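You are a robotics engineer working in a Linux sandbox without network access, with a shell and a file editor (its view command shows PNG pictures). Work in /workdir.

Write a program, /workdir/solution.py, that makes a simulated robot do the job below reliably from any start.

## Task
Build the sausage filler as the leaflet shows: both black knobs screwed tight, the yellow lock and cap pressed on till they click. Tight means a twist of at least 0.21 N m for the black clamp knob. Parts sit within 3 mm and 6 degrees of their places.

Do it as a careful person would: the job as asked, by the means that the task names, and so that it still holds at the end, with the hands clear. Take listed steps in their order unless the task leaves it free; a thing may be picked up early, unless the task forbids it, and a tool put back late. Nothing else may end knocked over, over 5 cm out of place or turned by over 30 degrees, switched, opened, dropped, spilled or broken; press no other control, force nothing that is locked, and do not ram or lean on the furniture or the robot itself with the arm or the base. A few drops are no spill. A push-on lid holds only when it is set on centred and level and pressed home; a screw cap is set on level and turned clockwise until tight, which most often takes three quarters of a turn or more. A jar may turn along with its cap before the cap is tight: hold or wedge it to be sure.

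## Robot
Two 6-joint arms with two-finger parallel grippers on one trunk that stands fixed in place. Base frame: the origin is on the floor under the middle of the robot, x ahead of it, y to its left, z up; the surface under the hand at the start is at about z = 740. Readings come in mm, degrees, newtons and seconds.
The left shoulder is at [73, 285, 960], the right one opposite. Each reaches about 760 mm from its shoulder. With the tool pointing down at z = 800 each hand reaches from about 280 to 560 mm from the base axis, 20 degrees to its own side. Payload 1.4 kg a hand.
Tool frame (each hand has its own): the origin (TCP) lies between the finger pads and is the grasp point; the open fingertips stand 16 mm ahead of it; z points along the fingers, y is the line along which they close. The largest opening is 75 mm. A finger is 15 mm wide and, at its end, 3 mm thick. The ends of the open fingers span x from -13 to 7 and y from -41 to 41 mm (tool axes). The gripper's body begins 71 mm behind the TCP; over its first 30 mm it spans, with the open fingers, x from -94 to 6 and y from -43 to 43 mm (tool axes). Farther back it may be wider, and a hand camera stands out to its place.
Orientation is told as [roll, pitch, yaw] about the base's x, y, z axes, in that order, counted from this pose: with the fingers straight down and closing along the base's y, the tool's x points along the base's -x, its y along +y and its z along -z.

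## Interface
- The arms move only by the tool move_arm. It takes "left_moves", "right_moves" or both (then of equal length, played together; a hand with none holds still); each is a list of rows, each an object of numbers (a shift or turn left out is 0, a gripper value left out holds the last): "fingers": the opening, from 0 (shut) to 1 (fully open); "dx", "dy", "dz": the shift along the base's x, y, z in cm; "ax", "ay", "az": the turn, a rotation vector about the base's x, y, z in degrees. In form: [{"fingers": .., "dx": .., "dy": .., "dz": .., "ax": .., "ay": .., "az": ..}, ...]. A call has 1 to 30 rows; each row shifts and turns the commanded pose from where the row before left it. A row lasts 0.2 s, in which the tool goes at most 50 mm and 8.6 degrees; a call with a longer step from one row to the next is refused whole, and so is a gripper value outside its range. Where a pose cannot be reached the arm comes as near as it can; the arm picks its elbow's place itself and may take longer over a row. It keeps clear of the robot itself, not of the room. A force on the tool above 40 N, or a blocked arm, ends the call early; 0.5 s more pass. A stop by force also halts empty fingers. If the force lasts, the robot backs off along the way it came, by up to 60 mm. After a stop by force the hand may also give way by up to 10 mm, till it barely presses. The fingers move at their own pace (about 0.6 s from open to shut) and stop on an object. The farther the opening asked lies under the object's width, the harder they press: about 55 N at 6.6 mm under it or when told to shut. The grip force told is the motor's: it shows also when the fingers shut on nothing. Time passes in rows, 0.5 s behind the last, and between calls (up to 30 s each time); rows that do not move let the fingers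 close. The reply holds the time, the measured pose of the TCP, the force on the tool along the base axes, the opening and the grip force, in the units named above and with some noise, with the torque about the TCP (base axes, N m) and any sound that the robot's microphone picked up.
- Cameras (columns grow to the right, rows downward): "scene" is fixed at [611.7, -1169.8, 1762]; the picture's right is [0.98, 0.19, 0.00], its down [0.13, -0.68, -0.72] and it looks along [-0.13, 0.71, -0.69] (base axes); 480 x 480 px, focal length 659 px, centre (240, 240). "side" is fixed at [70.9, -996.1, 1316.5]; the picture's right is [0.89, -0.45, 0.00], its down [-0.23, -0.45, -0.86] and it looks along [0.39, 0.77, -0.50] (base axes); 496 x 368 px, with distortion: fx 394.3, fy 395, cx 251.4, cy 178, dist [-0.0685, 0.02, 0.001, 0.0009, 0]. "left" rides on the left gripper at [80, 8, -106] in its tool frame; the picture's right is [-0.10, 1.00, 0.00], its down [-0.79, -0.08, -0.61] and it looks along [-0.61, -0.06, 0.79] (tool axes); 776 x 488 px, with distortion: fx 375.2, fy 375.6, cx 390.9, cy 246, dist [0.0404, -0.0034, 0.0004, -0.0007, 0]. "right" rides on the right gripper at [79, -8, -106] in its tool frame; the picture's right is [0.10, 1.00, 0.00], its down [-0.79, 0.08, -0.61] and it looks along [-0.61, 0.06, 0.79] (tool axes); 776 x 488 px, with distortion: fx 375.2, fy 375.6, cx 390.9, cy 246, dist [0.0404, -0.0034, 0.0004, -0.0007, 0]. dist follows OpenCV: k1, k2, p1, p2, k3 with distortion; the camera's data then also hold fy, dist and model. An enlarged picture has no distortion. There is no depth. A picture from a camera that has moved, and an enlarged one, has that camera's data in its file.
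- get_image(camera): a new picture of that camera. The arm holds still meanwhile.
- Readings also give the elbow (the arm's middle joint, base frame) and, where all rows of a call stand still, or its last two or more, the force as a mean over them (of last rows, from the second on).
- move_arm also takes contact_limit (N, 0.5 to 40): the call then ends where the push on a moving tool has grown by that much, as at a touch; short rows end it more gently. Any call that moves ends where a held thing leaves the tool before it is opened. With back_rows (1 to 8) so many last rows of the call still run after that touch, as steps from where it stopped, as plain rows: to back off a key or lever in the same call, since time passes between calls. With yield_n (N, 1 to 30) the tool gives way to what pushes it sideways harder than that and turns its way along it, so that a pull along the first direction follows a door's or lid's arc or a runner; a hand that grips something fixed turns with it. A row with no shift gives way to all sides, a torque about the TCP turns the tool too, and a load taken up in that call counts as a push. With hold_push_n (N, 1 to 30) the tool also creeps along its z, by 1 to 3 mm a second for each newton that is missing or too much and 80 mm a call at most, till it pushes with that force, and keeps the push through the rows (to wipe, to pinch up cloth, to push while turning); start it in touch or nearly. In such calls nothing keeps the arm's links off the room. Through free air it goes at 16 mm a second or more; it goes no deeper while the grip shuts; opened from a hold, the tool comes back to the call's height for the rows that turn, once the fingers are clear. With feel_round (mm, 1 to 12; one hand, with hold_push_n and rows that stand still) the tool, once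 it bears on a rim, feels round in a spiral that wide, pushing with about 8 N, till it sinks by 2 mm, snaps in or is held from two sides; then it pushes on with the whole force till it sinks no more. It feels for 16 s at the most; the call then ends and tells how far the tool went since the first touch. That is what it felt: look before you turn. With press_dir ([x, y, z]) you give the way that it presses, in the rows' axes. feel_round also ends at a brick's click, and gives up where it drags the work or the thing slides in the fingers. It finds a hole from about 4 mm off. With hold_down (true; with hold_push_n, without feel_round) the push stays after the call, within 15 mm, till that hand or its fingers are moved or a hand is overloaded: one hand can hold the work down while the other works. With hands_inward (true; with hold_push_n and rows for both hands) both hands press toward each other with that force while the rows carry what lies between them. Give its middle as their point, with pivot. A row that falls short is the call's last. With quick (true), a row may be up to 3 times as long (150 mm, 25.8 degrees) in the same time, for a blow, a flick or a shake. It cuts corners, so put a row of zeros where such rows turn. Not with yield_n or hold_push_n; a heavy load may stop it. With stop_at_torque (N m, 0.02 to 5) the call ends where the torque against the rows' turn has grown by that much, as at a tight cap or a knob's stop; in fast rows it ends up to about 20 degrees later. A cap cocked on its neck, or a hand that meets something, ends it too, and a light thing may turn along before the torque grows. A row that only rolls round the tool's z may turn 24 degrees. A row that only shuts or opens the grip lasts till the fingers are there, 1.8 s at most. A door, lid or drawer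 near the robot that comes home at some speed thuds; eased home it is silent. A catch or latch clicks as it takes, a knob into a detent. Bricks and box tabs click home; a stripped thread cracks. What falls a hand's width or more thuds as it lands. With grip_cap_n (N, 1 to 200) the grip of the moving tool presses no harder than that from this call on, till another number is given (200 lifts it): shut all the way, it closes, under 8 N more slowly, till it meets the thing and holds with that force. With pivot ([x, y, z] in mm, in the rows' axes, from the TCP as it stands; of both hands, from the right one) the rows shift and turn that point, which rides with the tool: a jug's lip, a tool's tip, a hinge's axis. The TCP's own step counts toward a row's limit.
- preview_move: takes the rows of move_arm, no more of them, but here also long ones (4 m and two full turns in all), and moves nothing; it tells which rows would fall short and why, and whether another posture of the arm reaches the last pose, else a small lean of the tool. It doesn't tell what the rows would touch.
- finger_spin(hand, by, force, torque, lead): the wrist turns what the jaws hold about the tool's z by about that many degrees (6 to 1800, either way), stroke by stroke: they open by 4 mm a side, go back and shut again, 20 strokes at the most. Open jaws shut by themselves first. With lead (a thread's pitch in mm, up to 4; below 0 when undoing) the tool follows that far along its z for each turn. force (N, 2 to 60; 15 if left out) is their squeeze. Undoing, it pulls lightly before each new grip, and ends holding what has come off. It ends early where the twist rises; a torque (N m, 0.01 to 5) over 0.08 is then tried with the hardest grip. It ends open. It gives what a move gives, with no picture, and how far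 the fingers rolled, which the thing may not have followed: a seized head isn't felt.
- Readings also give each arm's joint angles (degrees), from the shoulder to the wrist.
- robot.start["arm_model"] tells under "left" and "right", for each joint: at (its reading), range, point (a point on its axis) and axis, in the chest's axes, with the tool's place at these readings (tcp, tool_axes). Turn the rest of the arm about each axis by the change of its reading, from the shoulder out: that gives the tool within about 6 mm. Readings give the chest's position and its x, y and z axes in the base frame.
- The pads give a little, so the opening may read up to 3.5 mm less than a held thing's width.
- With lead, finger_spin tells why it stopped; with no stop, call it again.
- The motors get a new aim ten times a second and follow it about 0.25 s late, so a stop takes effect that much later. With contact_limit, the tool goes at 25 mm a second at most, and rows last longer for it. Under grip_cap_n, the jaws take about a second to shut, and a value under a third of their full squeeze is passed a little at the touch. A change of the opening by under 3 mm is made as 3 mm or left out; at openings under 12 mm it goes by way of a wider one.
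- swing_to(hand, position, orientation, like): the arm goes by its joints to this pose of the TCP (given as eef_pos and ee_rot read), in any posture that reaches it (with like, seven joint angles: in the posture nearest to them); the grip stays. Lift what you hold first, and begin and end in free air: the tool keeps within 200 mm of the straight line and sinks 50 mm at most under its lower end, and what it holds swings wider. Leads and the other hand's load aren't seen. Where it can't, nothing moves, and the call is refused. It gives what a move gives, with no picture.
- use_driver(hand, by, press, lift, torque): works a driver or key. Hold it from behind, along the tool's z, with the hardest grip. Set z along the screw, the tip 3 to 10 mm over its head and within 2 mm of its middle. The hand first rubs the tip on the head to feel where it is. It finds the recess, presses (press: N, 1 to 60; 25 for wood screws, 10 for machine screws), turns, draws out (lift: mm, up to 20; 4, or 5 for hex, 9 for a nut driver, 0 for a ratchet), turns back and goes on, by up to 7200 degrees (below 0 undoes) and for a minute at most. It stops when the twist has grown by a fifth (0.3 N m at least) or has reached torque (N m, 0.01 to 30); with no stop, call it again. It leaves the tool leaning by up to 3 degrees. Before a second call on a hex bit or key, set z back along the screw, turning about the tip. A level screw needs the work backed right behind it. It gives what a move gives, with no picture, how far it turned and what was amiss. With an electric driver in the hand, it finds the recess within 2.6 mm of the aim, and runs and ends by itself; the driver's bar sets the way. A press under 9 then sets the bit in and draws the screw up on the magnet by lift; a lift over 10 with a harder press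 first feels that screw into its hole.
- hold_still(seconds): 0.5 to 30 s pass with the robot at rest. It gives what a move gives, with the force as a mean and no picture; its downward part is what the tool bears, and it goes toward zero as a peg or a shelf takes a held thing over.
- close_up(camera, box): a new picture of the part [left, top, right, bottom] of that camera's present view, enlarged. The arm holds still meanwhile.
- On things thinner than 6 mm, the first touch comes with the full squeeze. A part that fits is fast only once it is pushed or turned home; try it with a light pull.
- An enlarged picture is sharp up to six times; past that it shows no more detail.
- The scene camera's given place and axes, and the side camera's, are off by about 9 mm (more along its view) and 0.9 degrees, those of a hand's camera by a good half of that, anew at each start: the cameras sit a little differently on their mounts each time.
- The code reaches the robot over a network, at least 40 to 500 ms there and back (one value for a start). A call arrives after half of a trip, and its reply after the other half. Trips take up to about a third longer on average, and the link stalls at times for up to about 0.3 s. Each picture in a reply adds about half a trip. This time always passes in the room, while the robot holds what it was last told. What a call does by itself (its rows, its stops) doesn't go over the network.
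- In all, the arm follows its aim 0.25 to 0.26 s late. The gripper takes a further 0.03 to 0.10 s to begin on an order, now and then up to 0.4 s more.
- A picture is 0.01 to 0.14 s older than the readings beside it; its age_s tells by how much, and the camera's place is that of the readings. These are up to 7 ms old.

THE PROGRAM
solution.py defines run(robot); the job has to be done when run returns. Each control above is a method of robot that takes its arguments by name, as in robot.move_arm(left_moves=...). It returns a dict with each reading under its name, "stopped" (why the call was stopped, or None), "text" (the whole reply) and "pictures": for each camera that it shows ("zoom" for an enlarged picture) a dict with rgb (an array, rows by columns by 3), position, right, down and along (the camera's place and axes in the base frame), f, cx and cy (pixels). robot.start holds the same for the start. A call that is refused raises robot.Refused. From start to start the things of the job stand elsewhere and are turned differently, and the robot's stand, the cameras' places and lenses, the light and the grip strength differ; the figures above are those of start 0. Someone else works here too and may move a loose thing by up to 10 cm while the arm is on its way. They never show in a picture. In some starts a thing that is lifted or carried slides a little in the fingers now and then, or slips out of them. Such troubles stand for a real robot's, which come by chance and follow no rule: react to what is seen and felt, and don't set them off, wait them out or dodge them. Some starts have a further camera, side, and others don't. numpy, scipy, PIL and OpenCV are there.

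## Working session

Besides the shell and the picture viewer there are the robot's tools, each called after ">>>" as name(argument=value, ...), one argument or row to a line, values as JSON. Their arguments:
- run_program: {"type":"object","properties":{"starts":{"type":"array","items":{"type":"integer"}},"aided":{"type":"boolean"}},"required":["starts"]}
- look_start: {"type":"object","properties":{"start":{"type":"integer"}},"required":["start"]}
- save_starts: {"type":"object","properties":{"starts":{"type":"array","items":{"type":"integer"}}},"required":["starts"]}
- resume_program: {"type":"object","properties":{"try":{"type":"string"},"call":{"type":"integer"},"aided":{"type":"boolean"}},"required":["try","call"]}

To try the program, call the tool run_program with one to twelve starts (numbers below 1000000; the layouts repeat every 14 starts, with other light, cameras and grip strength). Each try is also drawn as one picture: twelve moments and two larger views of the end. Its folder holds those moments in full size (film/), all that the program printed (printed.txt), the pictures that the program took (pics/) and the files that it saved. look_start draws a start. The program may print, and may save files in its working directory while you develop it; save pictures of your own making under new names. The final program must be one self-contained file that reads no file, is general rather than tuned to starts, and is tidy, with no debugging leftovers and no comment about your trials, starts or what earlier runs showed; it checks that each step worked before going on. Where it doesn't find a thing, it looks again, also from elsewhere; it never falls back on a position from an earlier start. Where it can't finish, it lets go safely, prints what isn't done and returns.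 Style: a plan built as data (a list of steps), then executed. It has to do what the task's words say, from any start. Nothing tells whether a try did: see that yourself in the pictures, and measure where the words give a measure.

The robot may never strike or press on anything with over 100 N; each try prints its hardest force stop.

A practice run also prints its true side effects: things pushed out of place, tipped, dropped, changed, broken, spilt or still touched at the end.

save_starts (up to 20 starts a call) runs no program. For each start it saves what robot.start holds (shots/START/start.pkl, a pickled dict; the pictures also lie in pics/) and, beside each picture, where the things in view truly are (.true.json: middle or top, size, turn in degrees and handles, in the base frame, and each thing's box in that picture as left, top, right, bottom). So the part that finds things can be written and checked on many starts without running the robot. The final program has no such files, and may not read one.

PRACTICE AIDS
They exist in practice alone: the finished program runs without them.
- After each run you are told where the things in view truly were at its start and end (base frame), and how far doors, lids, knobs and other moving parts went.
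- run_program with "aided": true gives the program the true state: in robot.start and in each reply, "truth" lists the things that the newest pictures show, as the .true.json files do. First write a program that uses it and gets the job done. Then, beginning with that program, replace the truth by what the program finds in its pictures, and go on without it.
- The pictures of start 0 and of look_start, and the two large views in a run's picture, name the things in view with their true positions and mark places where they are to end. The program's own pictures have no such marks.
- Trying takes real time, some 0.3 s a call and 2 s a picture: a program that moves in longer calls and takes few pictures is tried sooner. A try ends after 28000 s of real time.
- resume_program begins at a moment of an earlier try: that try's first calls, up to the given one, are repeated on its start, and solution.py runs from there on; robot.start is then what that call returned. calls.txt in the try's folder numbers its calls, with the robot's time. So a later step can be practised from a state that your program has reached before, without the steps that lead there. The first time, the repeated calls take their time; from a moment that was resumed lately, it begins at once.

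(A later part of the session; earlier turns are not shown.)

```bash
cd /workdir; cat src/a_geometry.py src/b_shapes.py src/c_parts.py
```

```text
"""Builds the sausage filler of the leaflet with two arms, guided by the hand cameras.

Lengths are in mm and angles in degrees. A pose is a 4 x 4 matrix.
"""
import contextlib
import copy
import functools
import heapq
import itertools
import re
from dataclasses import dataclass, replace

import cv2
import numpy as np
from scipy.optimize import least_squares
from scipy.sparse.csgraph import dijkstra
from scipy.spatial.transform import Rotation

cv2.setNumThreads(1)

TABLE = 740.0
UP = np.array([0.0, 0.0, 1.0])
FINGERS_DOWN = np.diag([-1.0, 1.0, -1.0, 1.0])
CHANCE = np.random.default_rng(0)


class Setback(Exception):
    """Something did not go as meant; the step may be tried again."""


class Stuck(Setback):
    """No way was found to move a part; the hands are empty."""


# ---------------------------------------------------------------- poses

def pose(rotation=None, position=(0, 0, 0)):
    out = np.eye(4)
    if rotation is not None:
        out[:3, :3] = rotation
    out[:3, 3] = position
    return out


def shift(x=0.0, y=0.0, z=0.0):
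    return pose(None, (x, y, z))


def turn(axis, angle):
    """The turn about the x, y or z axis."""
    i, j = {"x": (1, 2), "y": (2, 0), "z": (0, 1)}[axis]
    out = np.eye(4)
    out[i, i] = out[j, j] = np.cos(np.radians(angle))
    out[j, i] = np.sin(np.radians(angle))
    out[i, j] = -out[j, i]
    return out


def inverse(a):
    return pose(a[:3, :3].T, -a[:3, :3].T @ a[:3, 3])


def carry(a, points):
    return np.asarray(points, float) @ a[:3, :3].T + a[:3, 3]


def nudged(a, step):
    """Pose a after a shift and a turn about its own origin, both in the outer axes."""
    spin = cv2.Rodrigues(np.radians(np.asarray(step[3:], float)))[0]
    return pose(spin @ a[:3, :3], a[:3, 3] + step[:3])


def between(a, b):
    """The step that takes pose a to pose b."""
    spin = Rotation.from_matrix(b[:3, :3] @ a[:3, :3].T).as_rotvec(degrees=True)
    return np.r_[b[:3, 3] - a[:3, 3], spin]


def norm(v):
    return float(np.linalg.norm(v))


def wrap(angle, period=360.0):
    return (angle + period / 2) % period - period / 2


def bearing(v):
    return float(np.degrees(np.arctan2(v[1], v[0])))


def lean(a):
    """How far the z axis of a pose is from the vertical."""
    return float(np.degrees(np.arccos(np.clip(a[2, 2], -1, 1))))


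def hand_at(position, heading=0.0, tilt=0.0):
    """A tool pose with the camera looking along the heading and the fingers tilted that way."""
    return shift(*position) @ turn("z", heading) @ turn("y", -tilt) @ FINGERS_DOWN
# ---------------------------------------------------------------- solids

def spaced(low, high, step=6.5):
    return np.linspace(low, high, int(np.ceil((high - low) / step)) + 1)


class Block:
    """A convex solid: a box, with corners cut off by further planes (normal, offset)."""

    def __init__(self, low, high, cuts=()):
        self.low, self.high = np.array(low, float), np.array(high, float)
        planes = [(*n, d) for n, d in zip(np.eye(3), self.high)]
        planes += [(*-n, -d) for n, d in zip(np.eye(3), self.low)]
        planes += [np.array(cut) / norm(cut[:3]) for cut in cuts]
        planes = np.array(planes, float)
        self.normals, self.offsets = planes[:, :3], planes[:, 3]

    def distance(self, points):
        return (points @ self.normals.T - self.offsets).max(-1)

    def skin(self, step=6.5):
        grid = np.stack(np.meshgrid(*map(spaced, self.low, self.high, [step] * 3)), -1).reshape(-1, 3)
        beyond = grid @ self.normals.T - self.offsets
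        grid -= np.maximum(beyond.max(1), 0)[:, None] * self.normals[beyond.argmax(1)]
        return grid[np.abs(self.distance(grid)) < 1e-6]

    def hides(self, eye, points):
        rate = (points - eye) @ self.normals.T
        rate[np.abs(rate) < 1e-9] = 1e-9
        t = (self.offsets - self.normals @ eye) / rate
        enter = np.where(rate < 0, t, 0).max(1)
        leave = np.where(rate > 0, t, 1).min(1)
        return (leave - enter) * np.linalg.norm(points - eye, axis=1) > 0.6


class Tube:
    """A solid or hollow cylinder along z."""

    def __init__(self, radius, bottom, top, bore=0.0, at=(0, 0)):
        self.radius, self.bore, self.at = radius, bore, np.array(at, float)
        self.low = np.r_[self.at - radius, bottom]
        self.high = np.r_[self.at + radius, top]

    def distance(self, points):
        r = np.hypot(points[..., 0] - self.at[0], points[..., 1] - self.at[1])
        side = np.maximum(r - self.radius, self.bore - r) if self.bore else r - self.radius
        return np.maximum(side, np.maximum(self.low[2] - points[..., 2], points[..., 2] - self.high[2]))

    def skin(self):
        hoops = [(r, z) for r in spaced(self.bore, self.radius) for z in spaced(self.low[2], self.high[2])
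                 if r in (self.radius, self.bore or None) or z in (self.low[2], self.high[2])]
        return np.vstack([circle(r, z, self.at, int(r) + 3)[:, :3] for r, z in hoops])

    def hides(self, eye, points):
        ray, start = points - eye, eye[:2] - self.at
        a, b = (ray[:, :2] ** 2).sum(1) + 1e-9, ray[:, :2] @ start
        rise = np.where(np.abs(ray[:, 2]) < 1e-9, 1e-9, ray[:, 2])
        ends = np.sort([(self.low[2] - eye[2]) / rise, (self.high[2] - eye[2]) / rise], 0).clip(0, 1)

        def inside(radius):
            half = np.sqrt(np.maximum(b * b - a * (start @ start - radius ** 2), 0))
            return np.maximum(np.minimum((half - b) / a, ends[1]) - np.maximum((-half - b) / a, ends[0]), 0)

        return (inside(self.radius - 0.1) - inside(self.bore + 0.1)) * np.linalg.norm(ray, axis=1) > 0.6


def line(a, b, count=None, facing=(0, 0, 0)):
    """Points on a straight edge, each with the edge's direction and the side it shows to."""
    a, b = np.array(a, float), np.array(b, float)
    count = count or int(np.clip(norm(b - a) / 3, 4, 24))
    t = np.linspace(0.1, 0.9, count)[:, None]
    return np.c_[a + t * (b - a), np.tile(np.r_[(b - a) / norm(b - a), facing], (count, 1))]


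def circle(radius, z, at=(0, 0), count=None):
    a = np.linspace(0, 2 * np.pi, count or int(np.clip(radius * 4, 24, 72)), endpoint=False)
    c, s = np.cos(a), np.sin(a)
    return np.c_[at[0] + radius * c, at[1] + radius * s, z + 0 * a, -s, c, np.zeros((len(a), 4))]


def outline(corners):
    return np.vstack([line(a, b) for a, b in zip(corners, corners[1:] + corners[:1])])


def rectangle(x, y, z):
    return outline([(x, y, z), (-x, y, z), (-x, -y, z), (x, -y, z)])


def uprights(x, y, bottom, top):
    return np.vstack([line((a, b, bottom), (a, b, top)) for a in (x, -x) for b in (y, -y)])


def slab(x, y, bottom, top):
    return Block((-x, -y, bottom), (x, y, top))


class Shape:
    """Solids, sharp edges and round walls (x, y, bottom, top, lower radius, upper radius)."""

    def __init__(self, solids, edges=(), walls=()):
        self.solids, self.walls = solids, walls
        self.edges = np.vstack(edges) if len(edges) else np.zeros((0, 9))
        self.low = np.min([s.low for s in solids], 0)
        self.high = np.max([s.high for s in solids], 0)
        self.middle, self.reach = (self.low + self.high) / 2, norm(self.high - self.low) / 2

    def skin(self):
        points = np.vstack([s.skin() for s in self.solids])
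        return np.random.default_rng(0).permutation(points[self.distance(points) > -0.5])

    def distance(self, points):
        return np.min([s.distance(points) for s in self.solids], 0)

    def hides(self, eye, points):
        return np.any([s.hides(eye, points) for s in self.solids], 0)

    def contours(self, eye):
        """The sharp edges and the outlines of the round walls as seen from the eye."""
        found = [self.edges[((eye - self.edges[:, :3]) * self.edges[:, 6:]).sum(1) >= 0]]
        for x, y, bottom, top, lower, upper in self.walls:
            away = eye[:2] - (x, y)
            slope = (upper - lower) / (top - bottom)
            ratio = (lower + slope * (eye[2] - bottom)) / max(norm(away), 1e-6)
            if abs(ratio) < 0.95:
                for a in np.arctan2(away[1], away[0]) + np.arccos(ratio) * np.array([1, -1]):
                    c, s = np.cos(a), np.sin(a)
                    found.append(line((x + lower * c, y + lower * s, bottom), (x + upper * c, y + upper * s, top)))
        return np.vstack(found)


class Body:
    """A shape or a camera at a pose; slack is how far (mm, degrees) a fit may move it."""

    def __init__(self, shape, at, slack=None):
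        self.shape, self.at, self.slack = shape, at, slack

    def distance(self, points):
        return self.shape.distance(carry(inverse(self.at), points))

    def gaps(self, points):
        """The distances of points, taken as 90 where they are plainly greater."""
        gaps = np.full(len(points), 90.0)
        corners = carry(self.at, list(itertools.product(*zip(self.shape.low, self.shape.high))))
        near = np.flatnonzero(np.abs(points[:, 0] - corners[:, 0].mean()) < np.ptp(corners[:, 0]) / 2 + 75)
        near = near[((points[near] > corners.min(0) - 75) & (points[near] < corners.max(0) + 75)).all(1)]
        if len(near):
            gaps[near] = self.distance(points[near])
        return gaps

    def hides(self, eye, points):
        back = inverse(self.at)
        return self.shape.hides(carry(back, eye), carry(back, points))

    @property
    def middle(self):
        return carry(self.at, self.shape.middle)

    @property
    def skin(self):
        return carry(self.at, self.shape.skin)


class Group(Shape):
    """Bodies that move as one shape."""

    def __init__(self, members):
        self.solids = members
        self.middle, self.reach = members[0].middle, members[0].shape.reach + 50

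    def contours(self, eye):
        found = [(body.shape.contours(carry(inverse(body.at), eye)), body.at) for body in self.solids]
        return np.vstack([np.c_[carry(at, edges[:, :3]), edges[:, 3:6] @ at[:3, :3].T] for edges, at in found])


# ---------------------------------------------------------------- the things

ROD_X, ROD_RADIUS, ROD_TOP = 72.1, 3.95, 203.0
CUP_FLOOR, CUP_TOP, SOCKET_TOP = 55.1, 67.0, 59.6
SLOT_BACK, SLOT_FRONT = -56.1, -61.8
NOZZLE_SEAT, LOCK_SEAT = shift(0, -56.5, 34) @ turn("x", 90), shift(0, -58.95, SOCKET_TOP)
KNOB_SEATS, CAP_SEAT = (shift(ROD_X, 0, 183), shift(-ROD_X, 0, 183)), shift(z=226)


def mirrored(side, low, high):
    xs = sorted((side * low[0], side * high[0]))
    return Block((xs[0], *low[1:]), (xs[1], *high[1:]))


def base_shape(rough=False):
    """The base about its cup's axis, the socket towards -y. The rough one has only the edges that red borders on."""
    solids = [Block((-94.3, -69.3, 5), (94.3, 59.3, 11.4)), Tube(51, 12, CUP_FLOOR), Tube(51, CUP_FLOOR, 65, 45.8),
              Tube(51, 65, CUP_TOP, 47.5), Block((-25.8, SLOT_BACK, 12), (25.8, -44, SOCKET_TOP))]
    edges = [circle(51.05, CUP_TOP), circle(47.5, CUP_TOP), circle(13.8, CUP_FLOOR, count=36),
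             line((-18.6, SLOT_BACK, SOCKET_TOP), (18.6, SLOT_BACK, SOCKET_TOP), 10)]
    walls = [(0, 0, 15, 60, 51.05, 51.05)]
    for s in (1, -1):
        solids += [mirrored(s, (18.6, -65.9, 12), (25.8, SLOT_BACK, SOCKET_TOP)),
                   mirrored(s, (12, -65.9, 12), (18.6, SLOT_FRONT, SOCKET_TOP)),
                   Tube(ROD_RADIUS, 12, ROD_TOP - 1, at=(s * ROD_X, 0)),
                   Tube(7.6, 12, 19, at=(s * ROD_X, 0)), Tube(7.6, 164, 171, at=(s * ROD_X, 0))]
        edges += [line((s * x, -65.9, 15), (s * x, -65.9, 50), 10) for x in (25.85, 11.95)]
        corners = [(11.95, -65.9), (11.95, SLOT_FRONT), (18.6, SLOT_FRONT), (18.6, SLOT_BACK)]
        edges += [line((s * a[0], a[1], SOCKET_TOP), (s * b[0], b[1], SOCKET_TOP)) for a, b in zip(corners, corners[1:])]
        edges.append(circle(2.9, ROD_TOP, (s * ROD_X, 0), 16))
        walls += [(s * ROD_X, 0, 25, 160, ROD_RADIUS, ROD_RADIUS), (s * ROD_X, 0, 175, 202, ROD_RADIUS, ROD_RADIUS)]
    corners = [(-1, -1), (1, -1), (1, 1), (-1, 1)]
    for a, b in zip(corners, corners[1:] + corners[:1]):
        inward = -np.r_[np.add(a, b), 0]
        edges += [line((94.5 * a[0], 64.5 * a[1] - 5.05, z), (94.5 * b[0], 64.5 * b[1] - 5.05, z), 24, facing)
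                  for z, facing in ((11.5, inward), (5.0, -inward))]
    return Shape(solids, edges[2:3] + edges[-8:]) if rough else Shape(solids, edges, walls)


def finger_shape():
    """One finger in the tool's axes, its pad on y = 0, as the hand's camera sees its outline."""
    outer = [(6.05, 3.09, 15), (6.4, 7.64, -11.36), (6.96, 25.3, -54.36)]
    lower = [(5.04, 0.07, 16), (-4.76, 0.07, 16), (-17.28, 0.07, 2.03), (-38.97, 1.5, -22.06)]
    edges = [line(a, b, 14) for a, b in zip(outer, outer[1:])] + [line((6.05, 0.3, 16), (6.05, 2, 16))]
    edges += [line(a, b, 10, (0, -1, 0)) for a, b in zip(lower, lower[1:])]
    return Shape([Block((0, 3, -40), (1, 4, -39))], edges)


def nozzle_shape():
    """The nozzle along z from the back of its flange; y points up."""
    edges = [circle(8.15, 90), circle(6.1, 90)] + [line((x, 17.4, 0), (x, 17.4, 4.8)) for x in (-17.7, 17.7)]
    edges += [rectangle(17.7, 17.3, z) for z in (0, 4.8)]
    solids = [slab(17.5, 17.1, 0.2, 4.6), Tube(10.4, 4.6, 22), Tube(9.2, 22, 46), Tube(8, 46, 90)]
    return Shape(solids, edges, [(0, 0, 4.8, 18, 10.55, 10.55), (0, 0, 18, 73, 10.55, 8.15), (0, 0, 73, 90, 8.15, 8.15)])


def lock_shape():
    edges = [rectangle(20, 6.45, 0), rectangle(20, 6.45, 18.05), rectangle(18, 4.45, 20.05), uprights(20, 6.45, 0, 18),
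             rectangle(17.65, 2.5, -6.05), rectangle(16.65, 1.5, -7.05), uprights(17.65, 2.5, -6, 0)]
    return Shape([slab(19.8, 6.25, 0.2, 18), slab(18, 4.45, 18, 19.9), slab(17.45, 2.3, -6.1, 0.2)], edges)


def ring_shape(radius, bore, top, bottom=0.0):
    edges = [circle(r, z) for r in (radius, bore) for z in (bottom, top)]
    walls = [(0, 0, bottom, top, radius, radius)] if top - bottom > 8 else []
    return Shape([Tube(radius - 0.1, bottom, top, bore + 0.1)], edges, walls)


def seal_shape():
    return Shape([Tube(44.7, 1, 3.2, 28.1), Tube(43.9, 0, 3.9, 28.1)], [circle(44.85, 3.3), circle(45, 1), circle(28, 4), circle(28, 0.1)])


def barrel_shape():
    edges = [circle(45.05, 108.9, count=30), circle(41.95, 110.1), circle(45.05, 1)]
    return Shape([Tube(44.9, 0, 109, 42.05), Tube(44.2, 109, 110, 42.05)], edges, [(0, 0, 3, 107, 45.05, 45.05)])


def piston_shape(whole=True):
    """The piston, or only its spindle's square end and pin."""
    solids = [Tube(6.2, 24, 153), slab(4.25, 4.25, 153, 168), Tube(3.3, 168, 178.5)]
    edges = [circle(2.4, 179.2, count=12), rectangle(4.46, 4.46, 167.9), rectangle(3.46, 3.46, 168.9), uprights(4.46, 4.46, 154, 167.9)]
    walls = [(0, 0, 169, 178, 3.45, 3.45)]
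    if whole:
        solids += [Tube(41, 0, 15), Tube(12.2, 15, 24.2)]
        edges += [circle(41.1, 15), circle(41.1, 1.5), circle(12.4, 24.3, count=24)]
        walls.append((0, 0, 27, 150, 6.55, 6.55))
    return Shape(solids, edges, walls)


def bridge_shape():
    edges = [rectangle(88, 21.9, 0), rectangle(88, 21.9, 9.6), uprights(88, 21.9, 0, 9.6), circle(7.64, 9.6)]
    return Shape([slab(87.9, 21.8, 0, 9.5)], edges + [circle(4.67, 9.6, (x, 0)) for x in (-ROD_X, ROD_X)])


def wheel_shape():
    solids = [Tube(44.3, 0, 12, 35.5), Tube(42.3, 12, 13.9, 35.5), slab(10.7, 10.7, 0, 13.7),
              slab(35.5, 3.3, 2, 7.2), slab(3.3, 35.5, 2, 7.2)]
    edges = [circle(r, z, count=48) for r, z in ((44.4, 2), (44.4, 11.9), (42.4, 14), (35.4, 14), (35.4, 0.3))]
    edges += [rectangle(10.8, 10.8, 13.8), rectangle(4.92, 4.92, 13.8)]
    for angle, y in itertools.product((0, 90, 180, 270), (-3.4, 3.4)):
        edges.append(line(*carry(turn("z", angle), [(10.8, y, 7.3), (35.4, y, 7.3)])))
    return Shape(solids, edges)


def cap_shape():
    return Shape([Tube(8.9, 0, 15), Tube(4, 15, 16.8)], [circle(9, 0), circle(9, 15)], [(0, 0, 0, 15, 9, 9)])


BASE, ROUGH_BASE, SPINDLE_END, FINGER = base_shape(), base_shape(True), piston_shape(False), finger_shape()
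SEAL_BOARD = Shape([slab(50, 50, 0, 8)], [rectangle(50, 50, 8)])
BRIDGE_REST = Shape([slab(75, 28, 0, 8)] + [Block((x - 3, -28, 8), (x + 3, 28, 15.8)) for x in (-48, 48)])
LEAFLET = Shape([Block((0, -210, 0), (195, 210, 265), [(-2, 0, 1, 0)])])
BLADE = Shape([Block((-60, -0.6, -11), (7.2, 9, 16.8), [(0, 1, 0.172, 6.5), (-1, 0, 0.92, 20.2)]),
               Block((-96, -0.6, -75), (7.2, 27, -11), [(0, 1, 0.41, 3.9), (-1, 0, 0.92, 20.2)])])
PALM = Shape([Block((-96, -46, -130), (9, 46, -62))])
HOUSING = Shape([Block((-99, -49, -108), (12, 49, -66)), Block((-84, -40, -225), (-4, 40, -108)),
                 Block((-4, -16, -130), (66, 16, -96)), Block((64, -22, -124), (96, 22, -90), [(0.8, 0, 0.6, 13)])])
STAND = Shape([Block((120, -465, 828), (163, 465, 897))])
PAD = np.array([(6.2, -60), (6.2, 16), (-4.8, 16), (-74.7, -60)])


# ---------------------------------------------------------------- ways to hold them

@dataclass
class Grip:
    """The tool's pose on a part, and the fingers' gap on it and on the way to it.

    A rough grip only moves a part about. A grip that comes in askew turns the part square as the fingers shut.
    """
    tool: np.ndarray
    width: float
    opening: float
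    cost: float = 0.0
    rough: bool = False
    skew: np.ndarray = None

    @property
    def approach(self):
        return self.tool if self.skew is None else self.skew @ self.tool


def pinch(point, heading, tilt, depth):
    """The tool's pose with the point in the middle of the pads and the fingertips that far below it."""
    corners = carry(hand_at((0, 0, 0), 0, tilt), np.c_[PAD[:, 0], np.zeros(4), PAD[:, 1]])
    low = int(corners[:, 2].argmin())
    level = corners[low, 2] + depth
    sides = [np.interp(level, side[:, 2], side[:, 0]) for side in (corners[low::-1], corners[low:])]
    return shift(*point) @ turn("z", heading) @ hand_at((-np.mean(sides), 0, -level), 0, tilt)


TILTS = (-24, -12, 0, 10, 18, 26, 34, 41, 47, 53)


def pinches(points, headings, depth, width, opening, cost=0.0, rough=False, frame=np.eye(4), tilts=TILTS):
    return [Grip(frame @ pinch(point, heading, tilt, depth), width, opening, cost + (abs(tilt - 8) / 35) ** 2, rough)
            for point, heading, tilt in itertools.product(points, headings, tilts)]


def leaning(grips, angle):
    """Rough grips that lean to either side about the lower fingertip, for parts that lie close to something tall."""
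    found = []
    for grip, side in itertools.product(grips, (1, -1)):
        tip = grip.tool @ shift(0, side * (grip.width / 2 + 4), 16)
        tool = tip @ turn("x", side * angle) @ inverse(tip) @ grip.tool
        depth = (inverse(grip.tool) @ tool)[2, 3]
        found.append(Grip(grip.tool @ shift(z=depth), grip.width, grip.width + 12, grip.cost + 3, True,
                          tool @ shift(z=-depth) @ inverse(grip.tool)))
    return found


def upright_grips(height, depth, width, opening, lean):
    grips = pinches([(0, 0, height)], (0,), depth, width, opening)
    return grips + leaning(grips[1:3], lean)


def nozzle_grips():
    """Grips on the tube that keep clear of the flange, and rough ones on the flange's edges."""
    grips, lying, flange = [], turn("x", -90) @ turn("z", -90), slab(17.8, 18, 0, 4.8)
    for along, roll in itertools.product((19, 27, 36, 46), (0, -15, 15, -30, 30)):
        cost = abs(along - 24) / 30 + abs(roll) / 25
        grips += pinches([(along, 0, 0)], (0, 180), 10.5, 20, 38, cost, frame=turn("z", roll) @ lying)
    rim = np.vstack([np.linspace(a, b, 30) for a, b in zip(PAD, PAD[1:])])
    pads = np.vstack([np.insert(rim, 1, y, axis=1) for y in (-12, 12)])
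    grips = [grip for grip in grips if flange.distance(carry(grip.tool, pads)).min() > 2.5]
    return grips + pinches([(2.4, 0, 4)], (0, 180), 10, 35.6, 52, 2, True, lying, TILTS + (60,))


def lock_grips():
    lying, tilts = turn("x", -90), (-31, -26, 28, 36, 42, 47, 53)
    ends = pinches([(0, -13, 0)], (90, -90), 5.6, 40, 56, frame=lying, tilts=tilts)
    rough = (pinches([(0, -10, 0)], (90, -90), 5.6, 40, 56, 0.2, True, lying)
             + pinches([(0, -6.5, 0)], (0, 180), 5.6, 27, 44, 0.5, True, lying))
    return ends + rough + leaning([grip for k, grip in enumerate(rough) if k % len(TILTS) < 3], 9)


def bridge_grips():
    grips = pinches([(x, 0, 5) for x in (0, -15, 15)], (0,), 6.5, 44, 62)
    return grips + [replace(grip, opening=75, cost=grip.cost + abs(skew) / 12, skew=turn("z", skew))
                    for grip in grips[:len(TILTS)] for skew in (-34, -25, -14, 14, 25, 34)]


def spins(count):
    return np.array([turn("z", angle) for angle in np.arange(count) * 360 / count])


@dataclass(eq=False)
class Kind:
    """A kind of part: how it looks, how it lies on the table, which turns leave it the same, how to hold it."""
    name: str
    shape: Shape
    hue: str
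    lying: np.ndarray
    yaws: np.ndarray
    symmetry: np.ndarray
    grips: list
    weight: float
    count: int = 1
    perch: float = 0.0

    @property
    def centre(self):
        return self.shape.skin.mean(0)


ROUND, FLAT = spins(24), np.eye(4)
NOZZLE = Kind("nozzle", nozzle_shape(), "white", shift(0, 42, 18.1) @ turn("x", 96.6), spins(30), spins(1),
              nozzle_grips(), 0.3)
LOCK = Kind("yellow lock", lock_shape(), "yellow", shift(0, 6.5, 6.45) @ turn("x", 90), spins(24), spins(2),
            lock_grips(), 0.1)
RING = Kind("blue ring", seal_shape(), "blue", FLAT, spins(1), ROUND,
            pinches([(0, 36.5, 2), (0, -36.5, 2)], (0,), 4.2, 18, 32), 0.2, perch=14)
BARREL = Kind("barrel", barrel_shape(), "white", FLAT, spins(1), ROUND,
              pinches([(0, 43.5, 101), (0, -43.5, 101)], (0,), 10, 3, 24, tilts=TILTS + (61,)), 2.0)
PISTON = Kind("piston", piston_shape(), "white", FLAT, spins(1), spins(4),
              pinches([(0, 0, 128)], range(0, 90, 15), 14, 13, 56, tilts=TILTS[3:] + (62, 70, 78)), 2.0)
BRIDGE = Kind("red bridge", bridge_shape(), "red", FLAT, spins(48)[:24], spins(2), bridge_grips(), 1.0,
              perch=16)
WASHER = Kind("washer", ring_shape(12, 4.45, 3.9), "white", FLAT, spins(1), ROUND,
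              upright_grips(2.2, 2.2, 24, 38, 4.5), 0.0, 2)
KNOB = Kind("black knob", ring_shape(15.05, 4.28, 16.9, 4.1), "black", FLAT, spins(1), ROUND,
            upright_grips(10.5, 7.5, 30, 46, 16), 0.2, 2)
WHEEL = Kind("hand wheel", wheel_shape(), "black", FLAT, spins(24)[:6], spins(4),
             pinches([(0, 0, 11.3)], (0,), 3.6, 21.6, 36)
             + [Grip(turn("z", 45) @ grip.tool, 9, 24, grip.cost + 1.5)
                for grip in pinches([(0, 40, 8), (0, -40, 8)], (0,), 6, 9, 24)], 0.6)
CAP = Kind("yellow cap", cap_shape(), "yellow", FLAT, spins(1), ROUND, upright_grips(9, 6.5, 18, 34, 16), 0.0)
KINDS = (BRIDGE, RING, WHEEL, BARREL, PISTON, LOCK, KNOB, CAP, NOZZLE, WASHER)
```

```bash
cd /workdir; cat src/d_vision.py src/e_arm.py
```

```text
# ---------------------------------------------------------------- pictures and model fitting

def camera_pose(picture):
    axes = np.array([picture["right"], picture["down"], picture["along"]], float).T
    u, _, vt = np.linalg.svd(axes)
    return pose(u @ vt, picture["position"])


class View:
    """One picture without distortion, and the camera that took it."""

    def __init__(self, picture, camera):
        self.camera = camera
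        self.focal = np.array([picture["f"], picture.get("fy", picture["f"])], float)
        self.centre = np.array([picture["cx"], picture["cy"]], float) - 0.5
        rgb = np.ascontiguousarray(picture["rgb"], np.uint8)
        self.size = np.array(rgb.shape[1::-1])
        self.clear = np.ones(rgb.shape[:2], bool)
        if picture.get("dist") is not None:
            maps = cv2.initUndistortRectifyMap(self.lens, np.array(picture["dist"], float), None, self.lens,
                                               rgb.shape[1::-1], cv2.CV_32FC1)
            rgb = cv2.remap(rgb, *maps, cv2.INTER_LINEAR, borderMode=cv2.BORDER_REPLICATE)
            self.clear = cv2.remap(self.clear.astype(np.uint8), *maps, cv2.INTER_NEAREST) > 0
        self.tone = cv2.GaussianBlur(np.log(rgb.astype(np.float32) + 25), (0, 0), 0.8)
        few = self.tone[::8, ::8].reshape(-1, 3)
        plain = (np.ptp(few, axis=1) < 0.4) & (few.mean(1) > 4.55)
        self.grey = np.median(few[plain], 0) if plain.sum() > 50 else np.full(3, 5.0, np.float32)

    @property
    def lens(self):
        return np.array([[self.focal[0], 0, self.centre[0]], [0, self.focal[1], self.centre[1]], [0, 0, 1]])

    def screen(self, bodies):
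        """Marks the pixels that these bodies, the camera's own hand, take up."""
        pixels = np.stack(np.meshgrid(*(np.arange(1.5, n, 4) for n in self.size)), -1)
        far = self.eye + 400 * self.rays(pixels.reshape(-1, 2))
        hidden = np.any([body.hides(self.eye, far) for body in bodies], 0).reshape(pixels.shape[:2])
        hidden = cv2.dilate(hidden.astype(np.uint8), np.ones((3, 3)))
        self.clear &= cv2.resize(hidden, self.clear.shape[::-1], interpolation=cv2.INTER_NEAREST) == 0

    @property
    def eye(self):
        return self.camera.at[:3, 3]

    def project(self, points):
        """Pixels and depths of points."""
        local = carry(inverse(self.camera.at), points)
        depth = np.maximum(local[..., 2], 1e-3)
        return local[..., :2] / depth[..., None] * self.focal + self.centre, depth

    def rays(self, pixels):
        flat = (np.asarray(pixels, float) - self.centre) / self.focal
        return np.concatenate([flat, np.ones_like(flat[..., :1])], -1) @ self.camera.at[:3, :3].T

    def covers(self, pixels, border=3):
        inside = ((pixels >= border) & (pixels <= self.size - 1 - border)).all(-1)
        cells = np.where(inside[..., None], pixels, 0).astype(int)
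        return inside & self.clear[cells[..., 1], cells[..., 0]]

    def sees(self, points, bodies=()):
        pixels, depth = self.project(points)
        seen = self.covers(pixels) & (depth > 20)
        for body in bodies:
            if seen.any() and self.looks_past(body, points[seen]):
                seen[seen] = ~body.hides(self.eye, points[seen])
        return seen

    def looks_past(self, body, points):
        rays, offset = points - self.eye, body.middle - self.eye
        t = np.clip(rays @ offset / (rays ** 2).sum(1), 0, 1)
        return (np.linalg.norm(t[:, None] * rays - offset, axis=1) < body.shape.reach).any()


def sample(image, pixels):
    pixels = pixels.astype(np.float32)
    return cv2.remap(image, pixels[..., 0], pixels[..., 1], cv2.INTER_LINEAR, borderMode=cv2.BORDER_REPLICATE)


class Trace:
    """The edges of one body that one view shows, and the picture's edges near them."""

    def __init__(self, view, body, bodies):
        self.view, self.body = view, body
        contours = body.shape.contours(carry(inverse(body.at), view.eye))
        self.total = len(contours)
        self.contours = contours[view.sees(carry(body.at, contours[:, :3]), bodies)]

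    def project(self):
        """Points in space, their pixels and depths, and the edges' normals in the picture."""
        points = carry(self.body.at, self.contours[:, :3])
        pixels, depth = self.view.project(points)
        along = self.view.project(points + 0.1 * self.contours[:, 3:6] @ self.body.at[:3, :3].T)[0] - pixels
        along /= np.linalg.norm(along, axis=1, keepdims=True) + 1e-9
        return points, pixels, depth, np.c_[-along[:, 1], along[:, 0]]

    def search(self, reach):
        """Finds the strongest few edges within reach (mm) across each point."""
        _, pixels, depth, normals = self.project()
        self.scale = self.view.focal[0] / depth
        span = int(np.clip(reach * np.median(self.scale), 2, 60)) + 2
        strip = pixels[:, None] + np.arange(-span, span + 1)[None, :, None] * normals[:, None]
        beside = normals[:, None, ::-1] * (1.5, -1.5)
        tone = sum(sample(self.view.tone, strip + k * beside) for k in (-1, 0, 1)) / 3
        slope = np.linalg.norm(tone[:, 2:] - tone[:, :-2], axis=2) / 2
        slope *= self.view.covers(strip[:, 1:-1], 2)
        before, here, after = slope[:, :-2], slope[:, 1:-1], slope[:, 2:]
        peaks = np.where((here > before) & (here >= after) & (here > 0.012), here, 0)
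        best = np.argsort(-peaks, axis=1)[:, :4]
        before, here, after, self.strength = (np.take_along_axis(a, best, 1) for a in (before, here, after, peaks))
        offset = best - span + 2 + 0.5 * (after - before) / np.maximum(2 * here - before - after, 1e-6)
        self.found = pixels[:, None] + offset[..., None] * normals[:, None]

    def misfit(self, width):
        """For each point: its miss (mm), the miss's rate with a shift of the point, and its weight."""
        points, pixels, depth, normals = self.project()
        miss = ((self.found - pixels[:, None]) * normals[:, None]).sum(2) / self.scale[:, None]
        width = np.maximum(width, 0.8 / self.scale)[:, None]
        merit = np.minimum(self.strength, 0.15) ** 0.7 * np.exp(-0.5 * (miss / width) ** 2)
        best = merit.argmax(1)[:, None]
        miss, strength = (np.take_along_axis(a, best, 1)[:, 0] for a in (miss, self.strength))
        weight = np.minimum(strength / 0.04, 1) * np.maximum(1 - (miss / (2.5 * width[:, 0])) ** 2, 0) ** 2
        flat = (pixels - self.view.centre) / self.view.focal
        rate = np.c_[normals, -(normals * flat).sum(1)] @ self.view.camera.at[:3, :3].T
        return points, miss, rate, weight


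def fit(views, bodies, others=(), reaches=(3, 1.5, 0.7)):
    """Moves the bodies and cameras that have slack till the bodies' edges lie on the pictures'.

    Gives for each body the share of its edges in view that were found, and how many those are.
    """
    free = [b for b in dict.fromkeys([*bodies, *(v.camera for v in views)]) if b.slack is not None]
    starts = [b.at for b in free]
    stiffness = np.concatenate([1 / np.array(b.slack, float) ** 2 for b in free] or [np.zeros(0)])
    traces = []
    for reach in reaches:
        traces = [Trace(view, body, (*bodies, *others)) for view in views for body in bodies]
        traces = [trace for trace in traces if len(trace.contours) > 3]
        for trace in traces:
            trace.search(reach)
        for width in (0.6 * reach, 0.4 * reach, 0.3 * reach) if free else ():
            lhs = np.diag(stiffness)
            rhs = stiffness * np.concatenate([between(b.at, start) for b, start in zip(free, starts)])
            for trace in traces:
                points, miss, rate, weight = trace.misfit(width)
                rows = np.zeros((len(miss), 6 * len(free)))
                for mover, sign in ((trace.body, 1), (trace.view.camera, -1)):
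                    if mover in free:
                        k = 6 * free.index(mover)
                        rows[:, k:k + 6] = sign * np.c_[rate, np.radians(np.cross(points - mover.at[:3, 3], rate))]
                weight *= 30 / (30 + len(miss)) / ((0.4 * width) ** 2 + (0.7 / trace.scale) ** 2 + 0.15 ** 2)
                lhs += rows.T @ (weight[:, None] * rows)
                rhs += rows.T @ (weight * miss)
            for body, step in zip(free, np.linalg.solve(lhs, rhs).reshape(-1, 6)):
                body.at = nudged(body.at, step)
    support = []
    for body in bodies:
        weights = [trace.misfit(0.3)[3] for trace in traces if trace.body is body]
        weights = np.concatenate(weights) if weights else np.zeros(0)
        support.append((float(weights.sum() / max(len(weights), 1)), len(weights)))
    return support


def slide(view, body, others, reach, step=None):
    """The shifts across the line of sight that best lay the body's edges on the picture's, best first."""
    trace = Trace(view, body, (body, *others))
    if len(trace.contours) < 8:
        return [np.zeros(3)]
    _, pixels, depth, normals = trace.project()
    scale = view.focal[0] / np.median(depth)
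    step = step or max(reach / 16, 1 / scale)
    soft = cv2.GaussianBlur(view.tone, (0, 0), max(0.5 * step * scale, 0.5))
    slopes = np.dstack([cv2.Sobel(soft, -1, 1, 0), cv2.Sobel(soft, -1, 0, 1)]) * np.float32(step * scale / 8)
    ticks = np.arange(-int(reach / step), int(reach / step) + 1) * step
    grid = np.stack(np.meshgrid(ticks, ticks), -1)
    every = slice(None, None, len(pixels) // 200 + 1)
    spots = pixels[every] + grid.reshape(-1, 1, 2) * scale
    normals = normals[every].astype(np.float32)
    across, down = sample(slopes[..., :3], spots), sample(slopes[..., 3:], spots)
    right = np.linalg.norm(across * normals[:, :1] + down * normals[:, 1:], axis=2)
    wrong = np.linalg.norm(down * normals[:, :1] - across * normals[:, 1:], axis=2)
    score = (np.sqrt(np.clip(right - wrong, 0, 0.25)) * view.covers(spots)).mean(1).reshape(grid.shape[:2])
    score = score.astype(np.float32)
    peaks = np.argwhere(score == cv2.dilate(score, np.ones((3, 3))))
    peaks = sorted(peaks.tolist(), key=lambda at: -score[at[0], at[1]])[:4]
    return [view.camera.at[:3, :2] @ grid[row, column] for row, column in peaks]



def hue_mask(view, hue):
    """Which pixels have that colour, with the table's grey taken as neutral."""
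    red, green, blue = cv2.split(np.log((np.exp(view.tone) - 17) / (np.exp(view.grey) - 17)))
    warm, mellow = red - green, green - blue
    tint = np.maximum(np.abs(warm), np.abs(mellow))
    tests = {"red": lambda: (warm > 0.75) & (warm > 3 * mellow),
             "blue": lambda: warm + mellow < -0.4,
             "yellow": lambda: mellow - 1.2 * warm > 0.32,
             "wood": lambda: (mellow > 0.18) & (warm > 0.25 * mellow) & (warm < 0.9 * mellow),
             "black": lambda: (tint < 0.25) & (green < -0.65),
             "white": lambda: (tint < 0.2) & (green > -0.6),
             "grey": lambda: (tint < 0.15) & (green > -0.9)}
    return view.clear & tests[hue]()


def from_above(view, image, level, corner, size, step):
    """A picture laid flat on a level: columns run along x, rows along y."""
    ground = np.array([[step, 0, corner[0]], [0, step, corner[1]], [0, 0, level], [0, 0, 1]], float)
    return cv2.warpPerspective(image, view.lens @ inverse(view.camera.at)[:3] @ ground, tuple(size),
                               flags=cv2.INTER_LINEAR | cv2.WARP_INVERSE_MAP)


def scan(view, shape, mask, stances, spot, reach, step):
    """Slides a shape, in each of its stances, over the table round a spot. Gives (score, pose) of the best fits."""
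    level = np.median(carry(stances[0], shape.contours(np.array([0, 0, 1e3]))[:, :3])[:, 2])
    half, rim = int(reach / step), int(1.5 * shape.reach / step) + 4
    ground = (level, np.subtract(spot, (half + rim) * step), (2 * (half + rim) + 1,) * 2, step)
    mask = from_above(view, mask, *ground)
    if mask.sum() * step ** 2 < 60:
        return []
    tone = cv2.GaussianBlur(from_above(view, view.tone, *ground), (0, 0), 0.6)
    across, down = cv2.Sobel(tone, -1, 1, 0) / 8, cv2.Sobel(tone, -1, 0, 1) / 8
    field = np.dstack([(across ** 2 - down ** 2).sum(2), 2 * (across * down).sum(2)])
    inside = cv2.erode(from_above(view, view.clear.astype(np.uint8), *ground), np.ones((5, 5)))
    field *= (cv2.dilate(mask, np.ones((3, 3))) * inside / (np.linalg.norm(field, axis=2) + 0.03 ** 2))[..., None]
    field = cv2.GaussianBlur(field, (0, 0), 0.7)
    found = []
    for stance in stances:
        at = shift(*spot) @ stance
        eye = carry(inverse(at), view.eye)
        contours = shape.contours(eye)
        contours = contours[~shape.hides(eye, contours[:, :3])]
        points = carry(at, np.stack([contours[:, :3], contours[:, :3] + 0.1 * contours[:, 3:6]]))
        flat = view.eye + (points - view.eye) * ((level - view.eye[2]) / (points[..., 2:] - view.eye[2]))
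        angle = 2 * np.arctan2(*(flat[1] - flat[0]).T[1::-1])
        cells = np.rint((flat[0, :, :2] - spot) / step).astype(int) + rim
        keep = ((cells >= 0) & (cells <= 2 * rim)).all(1)
        stencil = np.zeros((2 * rim + 1, 2 * rim + 1, 2), np.float32)
        np.add.at(stencil, (cells[keep, 1], cells[keep, 0]), -np.c_[np.cos(angle), np.sin(angle)][keep])
        score = cv2.matchTemplate(field, stencil, cv2.TM_CCORR) / max(keep.sum(), 20)
        for row, column in np.argwhere((score == cv2.dilate(score, np.ones((9, 9)))) & (score > 0.12)):
            found.append((float(score[row, column]), shift((column - half) * step, (row - half) * step) @ at))
    return sorted(found, key=lambda item: -item[0])


# ---------------------------------------------------------------- the arms

SHOULDER = np.array([60.0, 300.0, 960.0])
REACH_OUT, UPPER_ARM, FOREARM, WRIST, ELBOW_BEND = 20.0, 264.0, 252.2, 74.1, 13.76
TOOL = np.array([44.0, 0.0, 166.2])
LOWEST = np.array([-148.0, -88.0, 2.0, -88.0, 2.0, -118.0])
HIGHEST = np.array([173.0, 118.0, 175.0, 88.0, 178.0, 118.0])
PLAY = np.array([0.3, 0.5, 0.5, 0.5, 0.58, 0.58])
USUAL_LAG = np.c_[PLAY, np.tile((0.055, -0.02, 0), (6, 1))]
NUDGES = np.vstack([np.zeros(6), 0.01 * np.eye(6)])
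STIFFNESS = np.array([40.0, 45.0, 55.0, 10.0, 10.0, 9.0])
BACKLASH = np.array([0.16, 0.07, 0.02, 0.02, 0.05, 0.06])
OTHER_FINGER = np.diag([1.0, -1.0, 1.0, 1.0])
WIDEST = 75.0


def turns(axis, angles):
    i, j = ((1, 2), (2, 0), (0, 1))[axis]
    angles = np.radians(angles)
    out = np.zeros(np.shape(angles) + (3, 3))
    out[..., axis, axis] = 1
    out[..., i, i] = out[..., j, j] = np.cos(angles)
    out[..., j, i] = np.sin(angles)
    out[..., i, j] = -out[..., j, i]
    return out


def chain(side, joints):
    """The tool's poses, and the places of the shoulder, the elbow, the two wrist joints and the wrist's motor."""
    q = np.moveaxis(np.asarray(joints, float), -1, 0)
    swing = turns(2, -side * q[0])
    shoulder = SHOULDER * (1, side, 1) + REACH_OUT * swing[..., 0]
    elbow = shoulder + UPPER_ARM * (swing @ turns(1, q[1]))[..., 2]
    wrist = elbow + FOREARM * (swing @ turns(1, q[1] + q[2] - ELBOW_BEND))[..., 2]
    pitch = swing @ turns(1, q[1] + q[2] + q[3])
    knuckle = wrist + WRIST * pitch[..., 2]
    tool = np.zeros(q.shape[1:] + (4, 4))
    tool[..., :3, :3] = pitch @ turns(0, side * (90 - q[4])) @ turns(2, -side * q[5])
    tool[..., :3, 3] = knuckle + tool[..., :3, :3] @ TOOL
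    tool[..., 3, 3] = 1
    return tool, np.stack([shoulder, elbow, wrist, knuckle, knuckle - 58 * pitch[..., 0]], -2)


def solve(side, tools):
    """The joint angles that give the tool's poses; NaN where they are out of reach."""
    tools = np.asarray(tools, float)
    knuckle = tools[..., :3, 3] - tools[..., :3, :3] @ TOOL - SHOULDER * (1, side, 1)
    swing = np.degrees(np.arctan2(knuckle[..., 1], knuckle[..., 0]))
    rest = turns(2, -swing) @ tools[..., :3, :3]
    pitch = np.degrees(np.arctan2(rest[..., 0, 2], rest[..., 2, 2])) % 360
    rest = turns(1, -pitch) @ rest
    sway = np.degrees(np.arctan2(-rest[..., 1, 2], rest[..., 2, 2]))
    spin = np.degrees(np.arctan2(-rest[..., 0, 1], rest[..., 0, 0]))
    out = np.hypot(knuckle[..., 0], knuckle[..., 1]) - REACH_OUT - WRIST * np.sin(np.radians(pitch))
    up = knuckle[..., 2] - WRIST * np.cos(np.radians(pitch))
    cosine = (out ** 2 + up ** 2 - UPPER_ARM ** 2 - FOREARM ** 2) / (2 * UPPER_ARM * FOREARM)
    bend = np.arccos(np.where(np.abs(cosine) <= 1, cosine, np.nan))
    lift = np.degrees(np.arctan2(out, up) - np.arctan2(FOREARM * np.sin(bend), UPPER_ARM + FOREARM * np.cos(bend)))
    elbow = np.degrees(bend) + ELBOW_BEND
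    return np.stack([-side * swing, lift, elbow, pitch - lift - elbow, 90 - side * sway, -side * spin], -1)


def headroom(joints):
    """How many degrees the joints keep from their limits and from a stretched elbow."""
    lowest = np.maximum(LOWEST, (-80, -88, ELBOW_BEND + 8, -88, 12, -118))
    highest = np.minimum(HIGHEST, (100, 118, 175, 88, 168, 118))
    return np.nan_to_num(np.minimum(joints - lowest, highest - joints).min(-1), nan=-90)


def hand_points():
    """Points of one finger, its pad on y = 0, and of the rest of the hand, in the tool's axes."""
    finger = [(x, y, z) for z in spaced(-62, 16)
              for x in spaced(np.interp(z, (-52, -41, 16), (-96, -59, -5)), 6.5, 8)
              for y in (0, np.interp(z, (-54, -11, 15), (25.5, 7.7, 3.1)))]
    return np.array(finger), np.vstack([solid.skin(14) for solid in HOUSING.solids])


FINGER_POINTS, HOUSING_POINTS = hand_points()


def hand_skin(opening):
    finger = FINGER_POINTS + (0, opening / 2, 0)
    return np.vstack([finger, finger * (1, -1, 1), HOUSING_POINTS])


class Arm:
    """What is known of one arm. Its joints' readings are off by the offsets and lag behind their aim."""

    def __init__(self, name, start):
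        self.name, self.side = name, 1 if name == "left" else -1
        self.shoulder = SHOULDER * (1, self.side, 1)
        self.offsets, self.root = np.zeros(6), np.eye(4)
        self.lag, self.doubt = USUAL_LAG.copy(), np.tile(np.diag([0.15, 0.025, 0.025, 0.15]) ** 2, (6, 1, 1))
        self.held = self.grip = self.aim = self.push = None
        self.read(start, True)
        picture = start["pictures"][name]
        self.mount = self.seen_mount = self.told_mount = inverse(chain(self.side, self.reading)[0]) @ camera_pose(picture)
        self.lens = picture["f"], np.array([picture["cx"], picture["cy"]]), np.array(picture["rgb"].shape[1::-1], float)

    def read(self, reply, reset):
        rotation = Rotation.from_euler("xyz", reply[self.name + "_ee_rot"], degrees=True).as_matrix()
        self.reading = np.delete(np.array(reply[self.name + "_joint angles"], float), 2)
        self.opening = float(reply[self.name + "_gripper_width"])
        self.force = np.array(reply[self.name + "_force"], float)
        self.torque = np.array(reply[self.name + "_ft_torque"], float)
        self.locate(pose(rotation, reply[self.name + "_eef_pos"]) @ FINGERS_DOWN, reset)

    def locate(self, told_tool, reset=False):
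        reading = solve(self.side, told_tool)
        if np.isfinite(reading).all():
            self.reading = reading
        if reset:
            self.aim, self.push, self.astray = self.reading.copy(), np.zeros(6), True
        self.sensed = self.reading + BACKLASH * np.clip((self.reading - self.aim + self.push) / (0.8 * PLAY), -1, 1)
        if self.held is not None:
            self.held.at = self.tool @ self.grip

    def hold(self, part, at):
        """Takes the part to be in the fingers at that pose, turned about a round part's axis as before."""
        if part.kind.symmetry is ROUND:
            at = at @ turn("z", bearing((inverse(at) @ part.at)[:, 0]))
        self.held, self.grip, part.at = part, inverse(self.tool) @ at, at

    @property
    def joints(self):
        return self.sensed + self.offsets

    @property
    def tool(self):
        return self.tools(self.joints)

    def tools(self, joints):
        return self.root @ chain(self.side, joints)[0]

    def solve(self, tools):
        return solve(self.side, inverse(self.root) @ tools)

    def posture(self, swing, radius, tilt, twist=0.0, height=990.0):
        """The joints for a hand in the arm's own plane, turned about its axis by the twist."""
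        spot = self.shoulder * (1, 1, 0) + carry(turn("z", swing), (radius, 0, height))
        return solve(self.side, hand_at(spot, swing, tilt) @ turn("z", -twist))

    def hand(self):
        """The fingers and the palm as bodies."""
        tool, gap = self.tool, shift(0, self.opening / 2)
        return [Body(BLADE, tool @ gap), Body(BLADE, tool @ OTHER_FINGER @ gap), Body(PALM, tool)]

    def view(self, picture):
        view = View(picture, Body(None, self.tool @ self.mount))
        view.screen(self.hand())
        return view

    def rates(self, joints, point):
        """How a point given in the tool's axes moves with each joint, in mm a degree."""
        moved = self.tools(joints[..., None, :] + NUDGES)
        places = moved[..., :3, :3] @ point + moved[..., :3, 3]
        return (places[..., 1:, :] - places[..., :1, :]) / 0.01

    def give(self, joints, force, point=(0, 0, 0)):
        """How far the aim must lie beyond the joints for the tool to push with that force."""
        torques = (self.rates(joints, np.array(point, float)) @ np.asarray(force, float)[..., None])[..., 0]
        return torques * np.degrees(1) ** 2 / 1000 / STIFFNESS

    def aims(self, path, force=(0, 0, 0)):
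        """The aims that draw the joints along a path in spite of their friction, their load and a force to exert."""
        pushes = self.give(path, force, (0, 0, 0) if self.held is None else self.grip[:3, 3])
        if self.held is not None:
            pushes += self.give(path, self.held.kind.weight * UP, carry(self.grip, self.held.kind.centre))
        pushes = self.push + np.minimum(np.arange(1, len(path) + 1) / min(len(path), 3), 1)[:, None] * (pushes - self.push)
        moves = np.diff(np.vstack([self.joints, path]), axis=0)
        down, up = ((self.lag_terms(path, way) * self.lag).sum(-1) + way * BACKLASH for way in (-1, 1))
        lead = (self.aim - self.push + self.offsets - self.joints).clip(down[0] - 0.2, up[0] + 0.2)
        done, out = np.zeros(6), []
        for k, move in enumerate(moves):
            done = np.where(done * move < 0, 0, done) + move
            lead = np.where(done > 0.08, up[k], np.where(done < -0.08, down[k], lead))
            out.append(path[k] - self.offsets + lead)
        self.driven, self.push = np.sign(done) * (np.abs(done) > 0.08), pushes[-1]
        return np.array(out) + pushes

    def lag_terms(self, joints, way):
        """What a joint's lag is made of when it is driven that way: friction, friction under load, sag and bias."""
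        tools, places = chain(self.side, joints[..., None, :] + NUDGES)
        energy = places[..., 2] @ (0, 9, 9, 3.5, 0) + 10 * (tools[..., 2, :] @ (-44, 0, -110, 1))
        load = (energy[..., :1] - energy[..., 1:]) / 0.01 * np.degrees(1) ** 2 / 1000 / STIFFNESS
        return np.stack(np.broadcast_arrays(way, way * np.abs(load), load, 1), -1)

    def learn(self):
        """Learns from what the joints that were just driven through free air fell short by."""
        terms = self.lag_terms(self.joints, self.driven)
        usual, bound = (terms * USUAL_LAG).sum(1), 0.55 + 0.05 * np.abs(terms[:, 2])
        short = np.clip(self.aim - self.push - self.reading, usual - bound, usual + bound)
        for k in np.flatnonzero(self.driven):
            spread = self.doubt[k] @ terms[k]
            gain = spread / (terms[k] @ spread + 0.2 ** 2)
            self.lag[k] += gain * (short[k] - terms[k] @ self.lag[k])
            self.doubt[k] += np.diag([0.05, 0, 0, 0.06]) ** 2 - np.outer(gain, spread)

    def rows(self, aims):
        """The rows that lead through these aims, split where a step would be too long."""
        rows, tools = [], chain(self.side, np.vstack([self.aim, aims]))[0]
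        for a, b in zip(tools, tools[1:]):
            step = between(a, b) * (0.1, 0.1, 0.1, 1, 1, 1)
            count = int(max(norm(step[:3]) / 4.9, norm(step[3:]) / 8.5)) + 1
            rows += [dict(zip(("dx", "dy", "dz", "ax", "ay", "az"), (step / count).tolist()))] * count
        return rows


def paced(side, paths, pace):
    """Spreads joint paths of equal length over rows, with a soft start and end; pace is in mm a row."""
    costs = []
    for arm_side, path in zip(side, paths):
        tools = chain(arm_side, path)[0]
        steps = np.array([between(a, b) for a, b in zip(tools, tools[1:])])
        costs += [np.linalg.norm(steps[:, :3], axis=1), 6.5 * np.linalg.norm(steps[:, 3:], axis=1),
                  5.0 * np.abs(np.diff(path, axis=0)).max(1)]
    covered = np.r_[0, np.cumsum(np.max(costs, 0) + 1e-9)]
    count = int(np.ceil(covered[-1] / pace))
    speeds = np.r_[0.35, 0.7, np.ones(count - 2), 0.7, 0.35] if count > 2 else np.ones(max(count, 1))
    marks = np.cumsum(speeds) / speeds.sum() * covered[-1]
    return [np.stack([np.interp(marks, covered, column) for column in path.T], 1) for path in paths]


def joined(*corners):
    """A fine path through joint angles."""
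    parts = [np.linspace(a, b, int(np.abs(b - a).max() / 2) + 2)[1:] for a, b in zip(corners, corners[1:])]
    return np.vstack([corners[0], *parts])
```

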